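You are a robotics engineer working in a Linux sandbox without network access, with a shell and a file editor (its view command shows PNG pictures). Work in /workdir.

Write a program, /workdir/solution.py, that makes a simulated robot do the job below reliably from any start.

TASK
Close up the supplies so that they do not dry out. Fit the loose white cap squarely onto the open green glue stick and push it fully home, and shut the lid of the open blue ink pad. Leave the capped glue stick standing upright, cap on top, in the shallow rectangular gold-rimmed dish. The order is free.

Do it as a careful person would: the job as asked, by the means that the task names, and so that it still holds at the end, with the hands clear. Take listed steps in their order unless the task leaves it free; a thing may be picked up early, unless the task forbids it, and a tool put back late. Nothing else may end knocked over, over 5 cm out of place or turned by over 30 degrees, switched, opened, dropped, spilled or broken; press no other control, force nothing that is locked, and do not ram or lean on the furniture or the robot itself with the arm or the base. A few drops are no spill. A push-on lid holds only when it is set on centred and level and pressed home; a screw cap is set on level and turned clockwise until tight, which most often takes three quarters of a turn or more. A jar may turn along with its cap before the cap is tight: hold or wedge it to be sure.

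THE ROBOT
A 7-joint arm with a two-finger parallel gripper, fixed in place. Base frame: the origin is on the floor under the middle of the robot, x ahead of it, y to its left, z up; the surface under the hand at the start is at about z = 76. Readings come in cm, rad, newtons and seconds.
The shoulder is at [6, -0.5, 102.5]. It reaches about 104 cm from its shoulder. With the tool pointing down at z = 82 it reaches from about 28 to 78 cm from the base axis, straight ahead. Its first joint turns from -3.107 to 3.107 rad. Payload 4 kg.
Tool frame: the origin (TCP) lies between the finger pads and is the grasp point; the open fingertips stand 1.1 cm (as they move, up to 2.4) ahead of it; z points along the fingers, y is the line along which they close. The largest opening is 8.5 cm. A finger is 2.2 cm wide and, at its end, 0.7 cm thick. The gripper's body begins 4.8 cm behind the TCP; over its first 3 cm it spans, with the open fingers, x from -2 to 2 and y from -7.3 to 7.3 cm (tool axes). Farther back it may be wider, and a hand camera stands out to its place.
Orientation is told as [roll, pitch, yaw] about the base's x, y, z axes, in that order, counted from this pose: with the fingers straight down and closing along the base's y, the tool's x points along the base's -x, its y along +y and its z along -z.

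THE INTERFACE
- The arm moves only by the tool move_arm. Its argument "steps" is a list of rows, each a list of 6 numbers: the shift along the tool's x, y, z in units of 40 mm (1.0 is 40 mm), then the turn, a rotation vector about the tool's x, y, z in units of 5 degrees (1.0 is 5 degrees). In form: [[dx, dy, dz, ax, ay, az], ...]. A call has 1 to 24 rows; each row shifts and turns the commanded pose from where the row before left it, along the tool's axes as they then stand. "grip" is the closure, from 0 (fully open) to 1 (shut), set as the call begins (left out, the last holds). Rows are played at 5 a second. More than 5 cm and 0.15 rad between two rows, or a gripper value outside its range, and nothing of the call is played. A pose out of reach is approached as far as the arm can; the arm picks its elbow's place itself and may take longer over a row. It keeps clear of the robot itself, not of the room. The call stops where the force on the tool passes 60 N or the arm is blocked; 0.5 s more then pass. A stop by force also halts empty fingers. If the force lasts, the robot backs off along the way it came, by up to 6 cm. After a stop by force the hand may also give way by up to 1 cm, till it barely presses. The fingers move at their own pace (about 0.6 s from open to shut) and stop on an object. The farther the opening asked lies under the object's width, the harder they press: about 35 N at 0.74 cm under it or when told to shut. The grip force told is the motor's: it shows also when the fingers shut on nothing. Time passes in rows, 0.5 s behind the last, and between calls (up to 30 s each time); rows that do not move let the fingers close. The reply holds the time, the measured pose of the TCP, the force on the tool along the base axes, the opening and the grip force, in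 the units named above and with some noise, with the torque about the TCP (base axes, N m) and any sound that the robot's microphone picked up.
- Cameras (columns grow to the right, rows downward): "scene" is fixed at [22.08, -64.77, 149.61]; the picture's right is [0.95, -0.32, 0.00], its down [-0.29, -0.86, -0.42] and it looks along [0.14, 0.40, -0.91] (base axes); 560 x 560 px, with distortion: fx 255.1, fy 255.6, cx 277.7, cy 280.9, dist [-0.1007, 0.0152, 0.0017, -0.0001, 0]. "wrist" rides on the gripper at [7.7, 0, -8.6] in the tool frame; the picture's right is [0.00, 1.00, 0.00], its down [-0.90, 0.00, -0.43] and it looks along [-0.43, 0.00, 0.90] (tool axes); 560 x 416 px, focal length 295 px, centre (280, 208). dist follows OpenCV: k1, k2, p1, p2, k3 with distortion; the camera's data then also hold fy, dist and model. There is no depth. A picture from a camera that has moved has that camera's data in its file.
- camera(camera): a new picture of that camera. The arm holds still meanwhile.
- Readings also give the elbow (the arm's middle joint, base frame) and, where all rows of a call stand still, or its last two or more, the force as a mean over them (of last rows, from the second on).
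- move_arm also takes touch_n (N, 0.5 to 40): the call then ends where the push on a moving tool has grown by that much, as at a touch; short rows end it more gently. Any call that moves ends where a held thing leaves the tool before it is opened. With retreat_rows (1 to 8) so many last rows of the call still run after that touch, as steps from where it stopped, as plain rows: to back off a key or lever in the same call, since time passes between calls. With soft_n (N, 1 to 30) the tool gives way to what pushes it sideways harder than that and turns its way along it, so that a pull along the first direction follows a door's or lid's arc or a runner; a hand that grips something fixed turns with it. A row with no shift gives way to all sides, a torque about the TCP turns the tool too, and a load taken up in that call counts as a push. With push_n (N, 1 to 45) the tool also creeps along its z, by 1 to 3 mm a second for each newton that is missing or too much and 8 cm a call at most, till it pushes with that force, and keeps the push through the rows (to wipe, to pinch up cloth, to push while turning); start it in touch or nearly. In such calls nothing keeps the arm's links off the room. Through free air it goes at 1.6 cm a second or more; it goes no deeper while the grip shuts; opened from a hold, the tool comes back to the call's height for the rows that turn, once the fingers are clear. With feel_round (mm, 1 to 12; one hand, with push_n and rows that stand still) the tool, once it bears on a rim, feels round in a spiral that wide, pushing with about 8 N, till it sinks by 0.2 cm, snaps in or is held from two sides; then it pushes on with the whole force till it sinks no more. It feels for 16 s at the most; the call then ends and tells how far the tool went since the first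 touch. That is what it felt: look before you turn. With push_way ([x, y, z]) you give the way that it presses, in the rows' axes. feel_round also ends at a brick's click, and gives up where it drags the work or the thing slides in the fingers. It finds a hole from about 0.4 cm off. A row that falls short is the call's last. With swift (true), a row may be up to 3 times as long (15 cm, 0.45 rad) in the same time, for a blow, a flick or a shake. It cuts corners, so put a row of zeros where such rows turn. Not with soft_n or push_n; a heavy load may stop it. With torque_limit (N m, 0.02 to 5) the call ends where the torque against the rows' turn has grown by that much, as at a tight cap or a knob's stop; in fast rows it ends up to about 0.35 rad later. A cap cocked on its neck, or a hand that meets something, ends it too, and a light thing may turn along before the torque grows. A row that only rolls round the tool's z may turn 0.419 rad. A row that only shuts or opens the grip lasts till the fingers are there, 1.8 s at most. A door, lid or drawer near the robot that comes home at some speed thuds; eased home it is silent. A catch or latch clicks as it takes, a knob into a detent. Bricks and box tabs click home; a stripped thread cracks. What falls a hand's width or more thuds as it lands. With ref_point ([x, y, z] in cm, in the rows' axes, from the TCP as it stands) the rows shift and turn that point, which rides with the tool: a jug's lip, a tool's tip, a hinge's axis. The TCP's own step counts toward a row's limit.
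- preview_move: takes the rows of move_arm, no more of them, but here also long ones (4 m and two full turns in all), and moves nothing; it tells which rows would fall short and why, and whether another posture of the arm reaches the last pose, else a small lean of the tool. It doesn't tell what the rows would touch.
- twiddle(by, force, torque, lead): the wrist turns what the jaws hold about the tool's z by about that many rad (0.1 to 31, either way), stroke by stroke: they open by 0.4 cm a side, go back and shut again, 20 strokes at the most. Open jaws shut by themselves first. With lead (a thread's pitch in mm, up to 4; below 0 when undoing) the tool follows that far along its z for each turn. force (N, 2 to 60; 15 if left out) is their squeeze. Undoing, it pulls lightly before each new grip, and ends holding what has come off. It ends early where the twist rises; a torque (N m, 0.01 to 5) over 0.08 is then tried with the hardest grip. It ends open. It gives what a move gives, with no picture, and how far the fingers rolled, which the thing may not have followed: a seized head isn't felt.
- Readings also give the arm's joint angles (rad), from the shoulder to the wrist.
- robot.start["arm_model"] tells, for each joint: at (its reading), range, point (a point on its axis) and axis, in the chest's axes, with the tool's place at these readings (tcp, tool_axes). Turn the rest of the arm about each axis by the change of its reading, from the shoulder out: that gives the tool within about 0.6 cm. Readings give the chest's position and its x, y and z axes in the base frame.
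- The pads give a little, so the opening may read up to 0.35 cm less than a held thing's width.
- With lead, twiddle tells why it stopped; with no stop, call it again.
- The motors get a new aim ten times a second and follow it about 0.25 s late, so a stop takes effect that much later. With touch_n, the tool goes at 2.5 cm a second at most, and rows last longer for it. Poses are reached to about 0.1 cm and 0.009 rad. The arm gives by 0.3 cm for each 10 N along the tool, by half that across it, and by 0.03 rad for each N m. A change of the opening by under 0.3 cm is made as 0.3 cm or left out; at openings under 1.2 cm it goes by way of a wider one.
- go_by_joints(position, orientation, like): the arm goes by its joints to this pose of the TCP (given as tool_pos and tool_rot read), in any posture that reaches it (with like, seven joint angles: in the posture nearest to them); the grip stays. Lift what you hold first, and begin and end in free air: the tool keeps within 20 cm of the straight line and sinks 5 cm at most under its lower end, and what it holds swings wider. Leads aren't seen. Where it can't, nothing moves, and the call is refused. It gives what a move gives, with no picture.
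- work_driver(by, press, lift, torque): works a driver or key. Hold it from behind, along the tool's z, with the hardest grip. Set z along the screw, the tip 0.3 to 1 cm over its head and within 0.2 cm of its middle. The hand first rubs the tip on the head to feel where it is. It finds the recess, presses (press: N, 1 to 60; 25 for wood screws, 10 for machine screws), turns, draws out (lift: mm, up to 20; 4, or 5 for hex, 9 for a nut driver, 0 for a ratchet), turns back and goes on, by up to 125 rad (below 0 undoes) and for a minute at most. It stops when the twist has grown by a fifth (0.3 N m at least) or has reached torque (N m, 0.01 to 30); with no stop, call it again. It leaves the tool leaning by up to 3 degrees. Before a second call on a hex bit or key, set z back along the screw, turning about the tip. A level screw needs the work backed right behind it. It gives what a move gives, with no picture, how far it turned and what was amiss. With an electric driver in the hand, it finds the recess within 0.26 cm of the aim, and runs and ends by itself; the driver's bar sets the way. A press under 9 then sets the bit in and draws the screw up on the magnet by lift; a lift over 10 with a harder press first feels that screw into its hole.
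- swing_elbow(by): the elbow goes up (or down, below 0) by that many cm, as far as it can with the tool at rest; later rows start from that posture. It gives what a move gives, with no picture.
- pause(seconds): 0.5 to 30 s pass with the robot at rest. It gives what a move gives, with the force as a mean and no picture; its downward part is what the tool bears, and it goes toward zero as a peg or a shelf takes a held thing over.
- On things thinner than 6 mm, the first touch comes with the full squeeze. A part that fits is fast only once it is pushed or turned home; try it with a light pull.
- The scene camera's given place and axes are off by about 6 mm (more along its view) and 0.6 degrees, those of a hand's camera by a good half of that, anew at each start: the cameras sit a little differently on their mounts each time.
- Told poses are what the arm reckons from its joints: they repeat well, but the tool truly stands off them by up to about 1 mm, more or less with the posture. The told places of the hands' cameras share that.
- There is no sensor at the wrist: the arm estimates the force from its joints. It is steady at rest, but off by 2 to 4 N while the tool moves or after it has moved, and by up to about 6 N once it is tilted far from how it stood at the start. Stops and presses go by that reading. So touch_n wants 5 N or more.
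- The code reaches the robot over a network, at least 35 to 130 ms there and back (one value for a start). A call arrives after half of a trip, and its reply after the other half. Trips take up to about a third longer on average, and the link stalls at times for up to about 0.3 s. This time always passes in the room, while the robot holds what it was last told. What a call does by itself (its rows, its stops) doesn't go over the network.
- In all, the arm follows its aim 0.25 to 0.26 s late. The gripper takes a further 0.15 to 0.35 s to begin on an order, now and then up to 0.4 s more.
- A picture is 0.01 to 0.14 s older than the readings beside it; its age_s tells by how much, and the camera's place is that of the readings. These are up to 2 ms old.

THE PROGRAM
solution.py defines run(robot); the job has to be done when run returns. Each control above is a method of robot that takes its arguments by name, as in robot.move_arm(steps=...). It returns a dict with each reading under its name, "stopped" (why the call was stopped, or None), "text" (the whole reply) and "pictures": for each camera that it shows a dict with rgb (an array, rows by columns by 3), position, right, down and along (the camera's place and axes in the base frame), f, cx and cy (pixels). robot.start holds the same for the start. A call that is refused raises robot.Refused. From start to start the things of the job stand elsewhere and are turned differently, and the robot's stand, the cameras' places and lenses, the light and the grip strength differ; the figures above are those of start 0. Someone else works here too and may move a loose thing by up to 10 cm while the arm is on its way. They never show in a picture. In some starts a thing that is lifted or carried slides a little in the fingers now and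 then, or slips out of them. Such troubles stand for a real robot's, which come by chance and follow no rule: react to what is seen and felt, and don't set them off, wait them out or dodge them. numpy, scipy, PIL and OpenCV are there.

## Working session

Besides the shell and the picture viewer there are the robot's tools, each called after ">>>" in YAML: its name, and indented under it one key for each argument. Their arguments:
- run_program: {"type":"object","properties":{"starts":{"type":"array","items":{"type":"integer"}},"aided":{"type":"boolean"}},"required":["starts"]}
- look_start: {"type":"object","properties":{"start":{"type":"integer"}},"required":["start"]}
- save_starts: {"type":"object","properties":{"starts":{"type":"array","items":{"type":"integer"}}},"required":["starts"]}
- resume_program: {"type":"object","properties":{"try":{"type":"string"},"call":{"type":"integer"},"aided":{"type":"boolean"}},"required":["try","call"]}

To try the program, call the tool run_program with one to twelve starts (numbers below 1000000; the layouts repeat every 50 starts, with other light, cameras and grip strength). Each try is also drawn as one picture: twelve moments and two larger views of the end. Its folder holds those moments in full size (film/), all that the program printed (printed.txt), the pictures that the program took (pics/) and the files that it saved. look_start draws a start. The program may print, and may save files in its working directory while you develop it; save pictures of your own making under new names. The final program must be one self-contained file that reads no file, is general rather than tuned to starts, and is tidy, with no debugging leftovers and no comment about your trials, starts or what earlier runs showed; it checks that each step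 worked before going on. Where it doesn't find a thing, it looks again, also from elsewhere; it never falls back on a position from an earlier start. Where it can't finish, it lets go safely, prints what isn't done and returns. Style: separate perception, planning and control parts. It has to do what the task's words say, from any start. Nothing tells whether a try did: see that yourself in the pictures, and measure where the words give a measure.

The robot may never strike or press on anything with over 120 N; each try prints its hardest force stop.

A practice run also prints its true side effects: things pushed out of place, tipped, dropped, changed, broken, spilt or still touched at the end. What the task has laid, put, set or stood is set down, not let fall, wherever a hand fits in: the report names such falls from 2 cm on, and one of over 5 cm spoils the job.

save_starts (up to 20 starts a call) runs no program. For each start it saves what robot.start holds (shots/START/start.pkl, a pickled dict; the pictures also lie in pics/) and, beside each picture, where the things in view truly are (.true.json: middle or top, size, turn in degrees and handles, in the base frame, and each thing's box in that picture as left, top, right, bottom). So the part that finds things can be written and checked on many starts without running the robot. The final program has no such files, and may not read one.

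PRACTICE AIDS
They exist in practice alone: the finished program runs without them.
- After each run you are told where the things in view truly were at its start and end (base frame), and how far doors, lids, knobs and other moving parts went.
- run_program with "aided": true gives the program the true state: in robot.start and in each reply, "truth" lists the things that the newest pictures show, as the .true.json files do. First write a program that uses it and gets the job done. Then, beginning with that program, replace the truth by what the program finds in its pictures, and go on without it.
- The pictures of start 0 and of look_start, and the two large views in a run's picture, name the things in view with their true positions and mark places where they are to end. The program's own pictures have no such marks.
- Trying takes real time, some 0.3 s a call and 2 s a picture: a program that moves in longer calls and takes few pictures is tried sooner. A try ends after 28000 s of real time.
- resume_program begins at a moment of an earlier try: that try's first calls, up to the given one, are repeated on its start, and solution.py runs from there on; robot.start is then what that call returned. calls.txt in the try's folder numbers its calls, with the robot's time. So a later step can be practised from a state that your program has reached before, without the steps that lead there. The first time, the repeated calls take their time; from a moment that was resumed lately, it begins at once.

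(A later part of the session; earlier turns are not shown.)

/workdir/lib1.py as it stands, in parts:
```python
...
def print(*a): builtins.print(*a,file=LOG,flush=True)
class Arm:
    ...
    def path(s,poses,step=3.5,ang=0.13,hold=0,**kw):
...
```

View /workdir/runs/047_start612341/film.png

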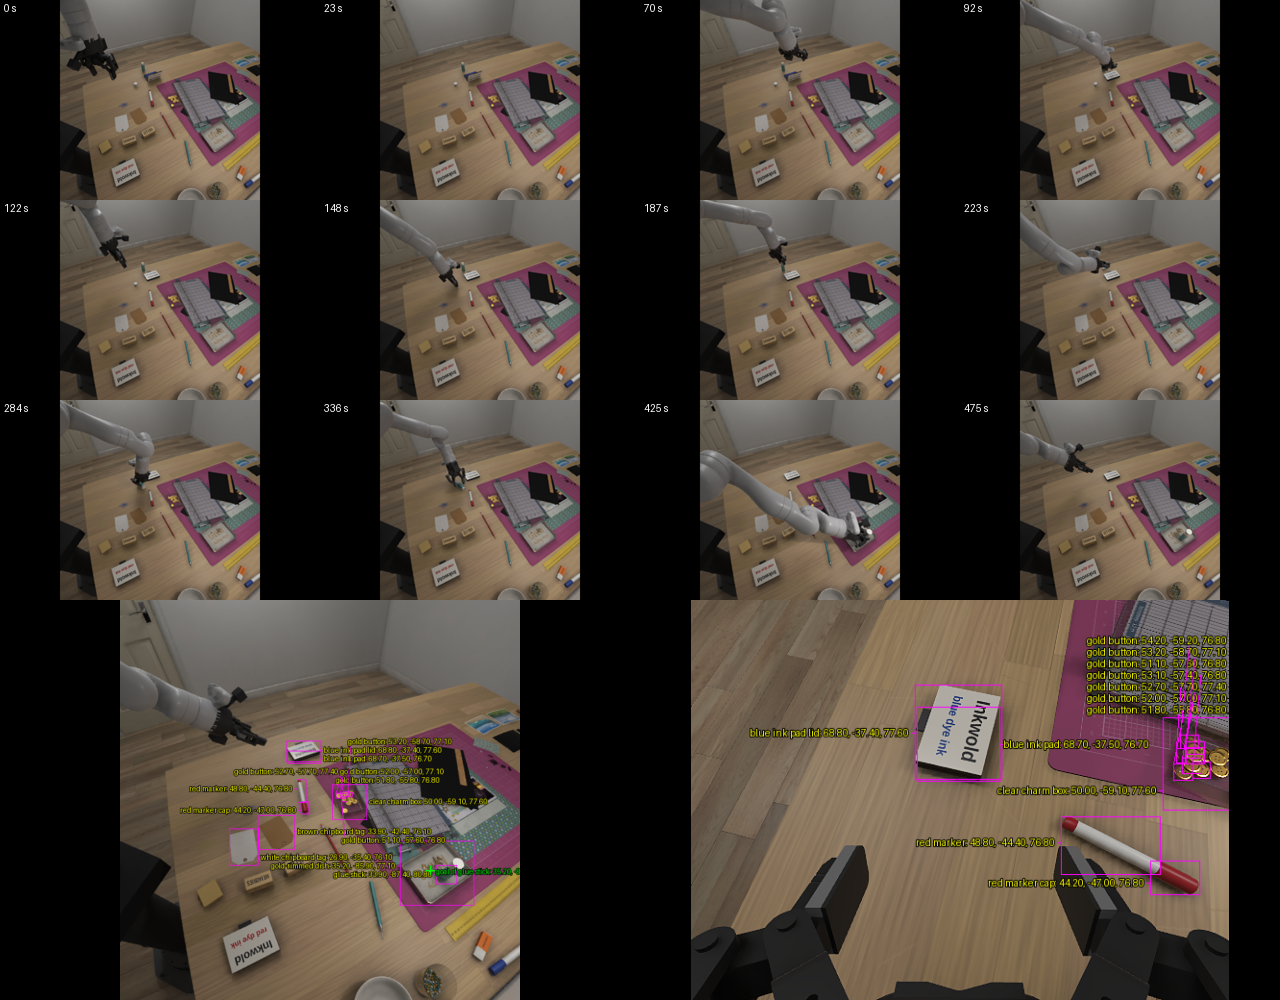

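View /workdir/runs/047_start590035/film.png

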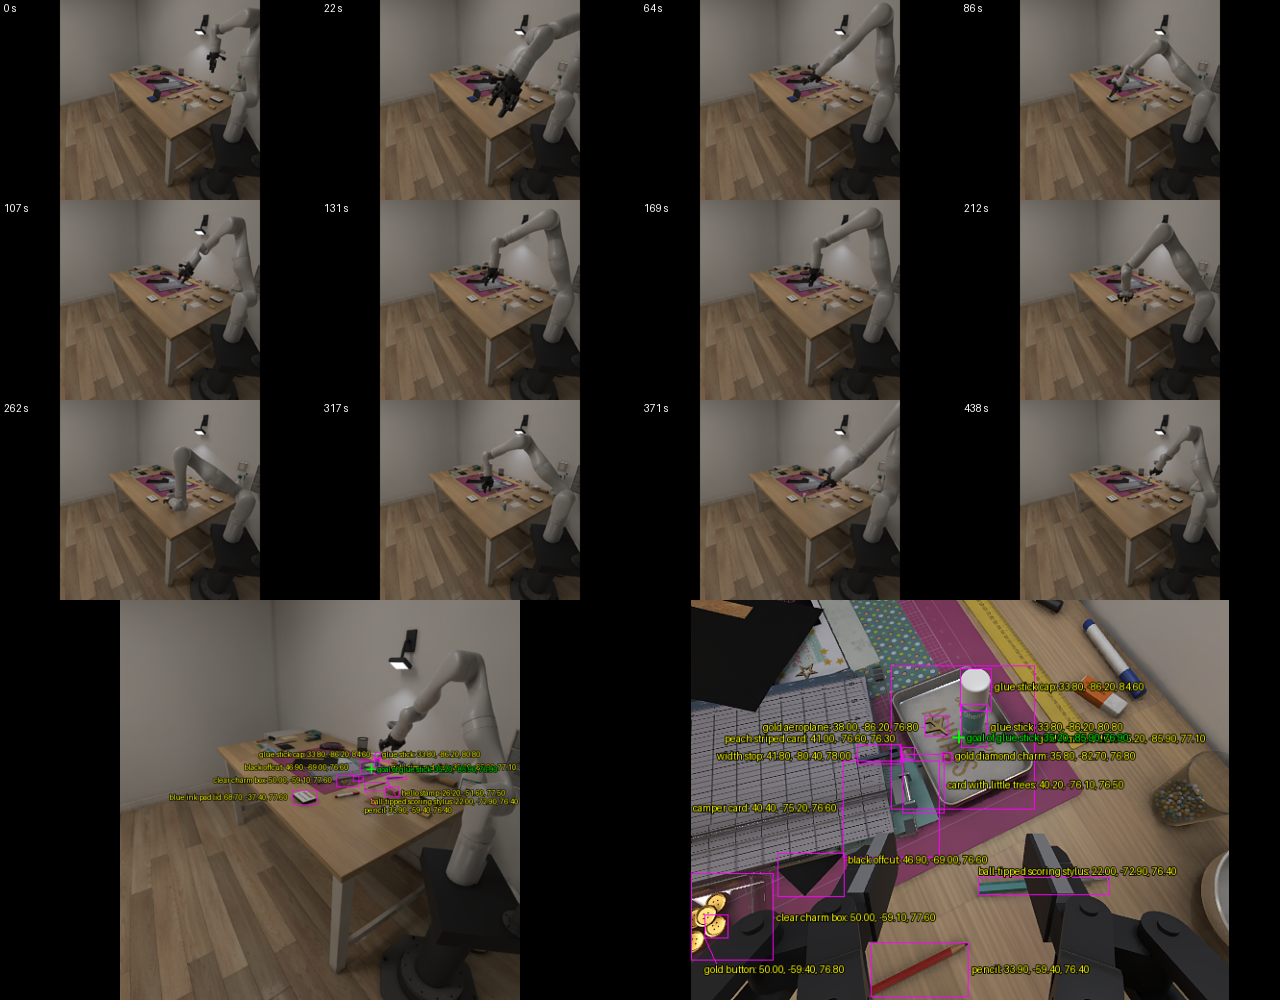

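```bash
cd /workdir && cat sheet.py | head -30; for s in 58217 590035 612341; do echo "== $s"; grep -n -i "left the\|slip\|thud\|click" runs/047_start$s/calls.txt | cut -c1-220 | head; done; head -5 runs/047_start104573/calls.txt | cut -c1-250; ls runs/047_start104573/pics | tail -8
```

```text
import glob,cv2,numpy as np,os,sys
run=sys.argv[1]; a=int(sys.argv[2]) if len(sys.argv)>2 else 0
fs=sorted(glob.glob('runs/%s/pics/*_wrist.png'%run))
ims=[]
for f in fs[a:a+40]:
    im=cv2.resize(cv2.imread(f)[:,70:490],(180,178),interpolation=cv2.INTER_AREA)
    n=int(os.path.basename(f)[:3]); cv2.putText(im,str(n),(3,14),0,.5,(0,255,255),1); ims.append(im)
while len(ims)%8: ims.append(np.zeros_like(ims[0]))
cv2.imwrite('v/sheet.png',np.vstack([np.hstack(ims[i:i+8]) for i in range(0,len(ims),8)])); print(len(fs))
== 58217
== 590035
== 612341
1 6.4 s go_by_joints
2 7.4 s move_arm
3 7.6 s preview_move
4 8.8 s move_arm
5 8.9 s camera
134_wrist.json
134_wrist.png
137_wrist.json
137_wrist.png
144_wrist.json
144_wrist.png
149_wrist.json
149_wrist.png
```

```bash
cd /workdir && export OMP_NUM_THREADS=1 && python - <<'E'
import glob,cv2,numpy as np,os
rows=[]
for s in [612341,104573,58217,590035]:
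    fs=sorted(glob.glob(f'runs/047_start{s}/pics/*_wrist.png'))
    print(s,[os.path.basename(f)[:3] for f in fs[-6:]])
    ims=[]
    for f in fs[-5:]:
        im=cv2.imread(f)[20:300,140:420].copy(); cv2.putText(im,f'{s} {os.path.basename(f)[:3]}',(3,14),0,.5,(0,255,255),1); ims.append(im)
    rows.append(np.hstack(ims))
cv2.imwrite('v/ends.png',np.vstack(rows))
E
python sheet.py 047_start58217 && cp v/sheet.png v/s1.png; python sheet.py 047_start590035 8 && cp v/sheet.png v/s2.png;  python sheet.py 047_start612341 16 && cp v/sheet.png v/s3.png
```

```text
612341 ['221', '225', '231', '235', '239', '251']
104573 ['127', '130', '134', '137', '144', '149']
58217 ['138', '146', '151', '155', '161', '166']
590035 ['197', '201', '204', '208', '214', '218']
31
41
44
```

View /workdir/v/ends.png

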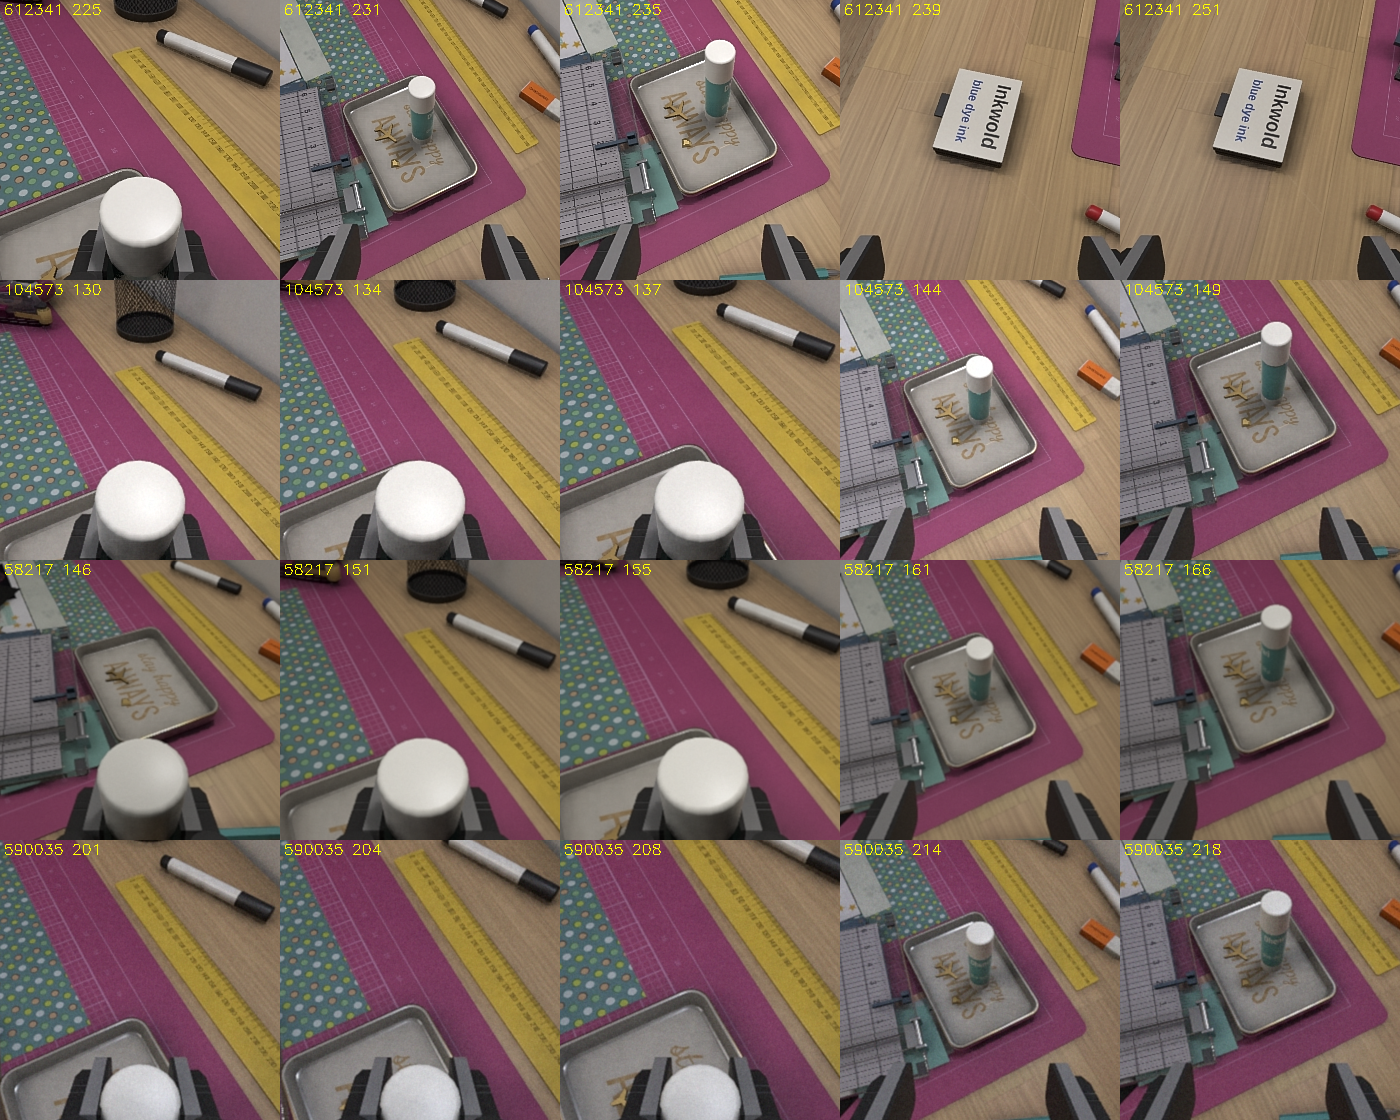

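```bash
cd /workdir && python - <<'E'
import cv2,numpy as np
a=cv2.imread('v/s1.png')[178:178*3]; b=cv2.imread('v/s2.png')[:178*3]; c=cv2.imread('v/s3.png')[:178*3]
bar=np.full((8,a.shape[1],3),(0,0,255),np.uint8)
cv2.imwrite('v/slips.png',np.vstack([a,bar,b,bar,c]))
E
```

```text
(no output)
```

View /workdir/v/slips.png

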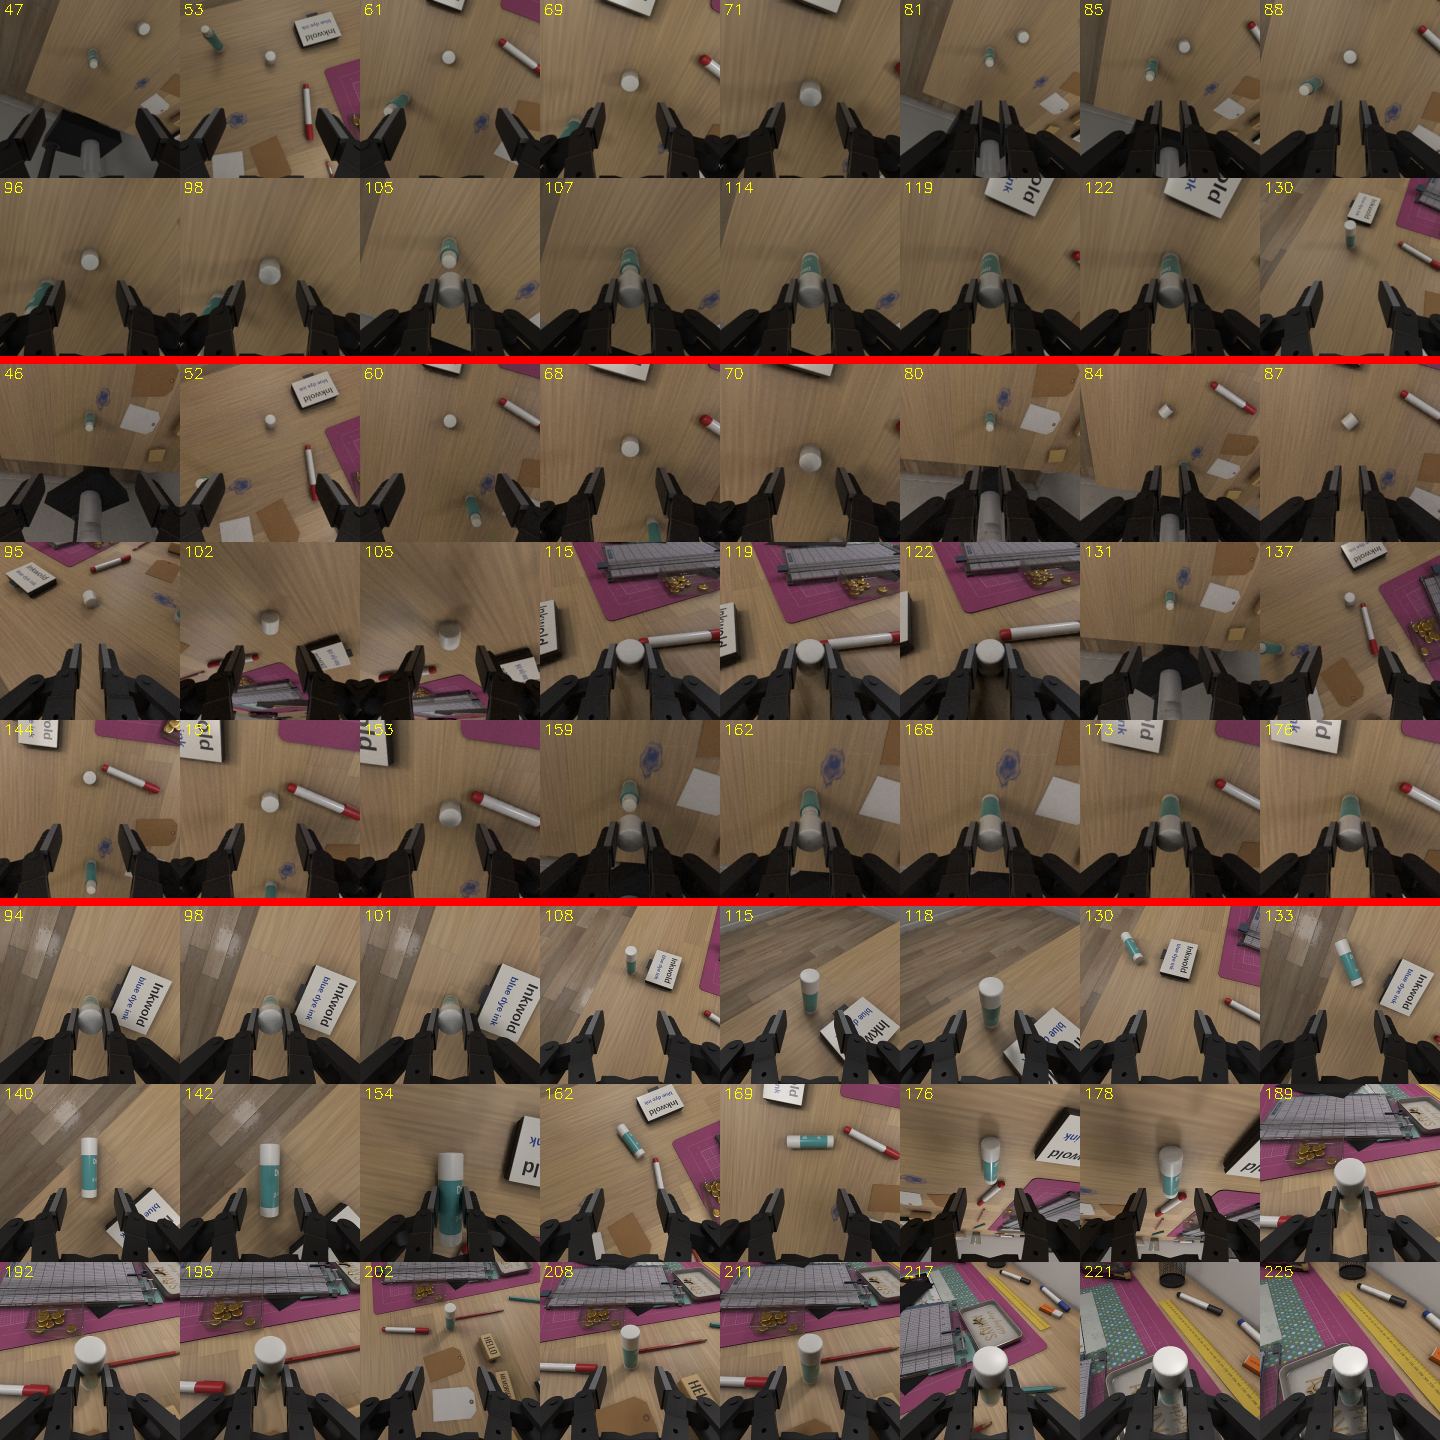

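```bash
cd /workdir && cmp solution.py runs/047_start954339/solution.py && cmp solution.py runs/046_start601/solution.py && echo "same as tested"; python -m py_compile solution.py && echo compiles; grep -n "^import\|^from" solution.py; grep -n -i "trial\|debug\|todo\|truth\|imwrite\|pickle\|earlier run\|start [0-9]" solution.py; grep -n "print(" solution.py; grep -n "^# " solution.py | head -30; sed -n 1,16p solution.py
```

```text
same as tested
compiles
6:import collections
7:import itertools
9:import cv2
10:import numpy as np
11:from scipy.optimize import least_squares
12:from scipy.spatial.transform import Rotation
338:        trial = posed(values)
340:            np.sum((view.project(trial.point + local @ trial.axes.T) - edges) * normals, axis=1)
1752:                print(f"Setback: {setback}.")
1774:    print("Not done: " + "; ".join(undone) + "." if undone else "Done.")
14:# ------------------------------------------------------------------------------------------------
15:# Geometry
16:# ------------------------------------------------------------------------------------------------
102:# ------------------------------------------------------------------------------------------------
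103:# Shapes. A thing's origin is the middle of its underside as it stands, with z upward.
104:# ------------------------------------------------------------------------------------------------
116:# The pad's hinge runs along its x, and the lid comes down toward its +y.
151:# ------------------------------------------------------------------------------------------------
152:# Perception
153:# ------------------------------------------------------------------------------------------------
616:# ------------------------------------------------------------------------------------------------
617:# Planning
618:# ------------------------------------------------------------------------------------------------
657:# Where a held thing is to rest: the point under its middle, the hand's heading, and the angle by
658:# which the thing's axis leans from upright toward that heading.
1068:# ------------------------------------------------------------------------------------------------
1069:# Control
1070:# ------------------------------------------------------------------------------------------------
"""Shut the ink pad, cap the glue stick and stand it in the dish.

Lengths are in cm, angles in rad and forces in N. The file has five parts: geometry, the shapes
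of the things, perception (all by the wrist camera), planning, and control.
"""
import collections
import itertools

import cv2
import numpy as np
from scipy.optimize import least_squares
from scipy.spatial.transform import Rotation

# ------------------------------------------------------------------------------------------------
# Geometry
# ------------------------------------------------------------------------------------------------
```

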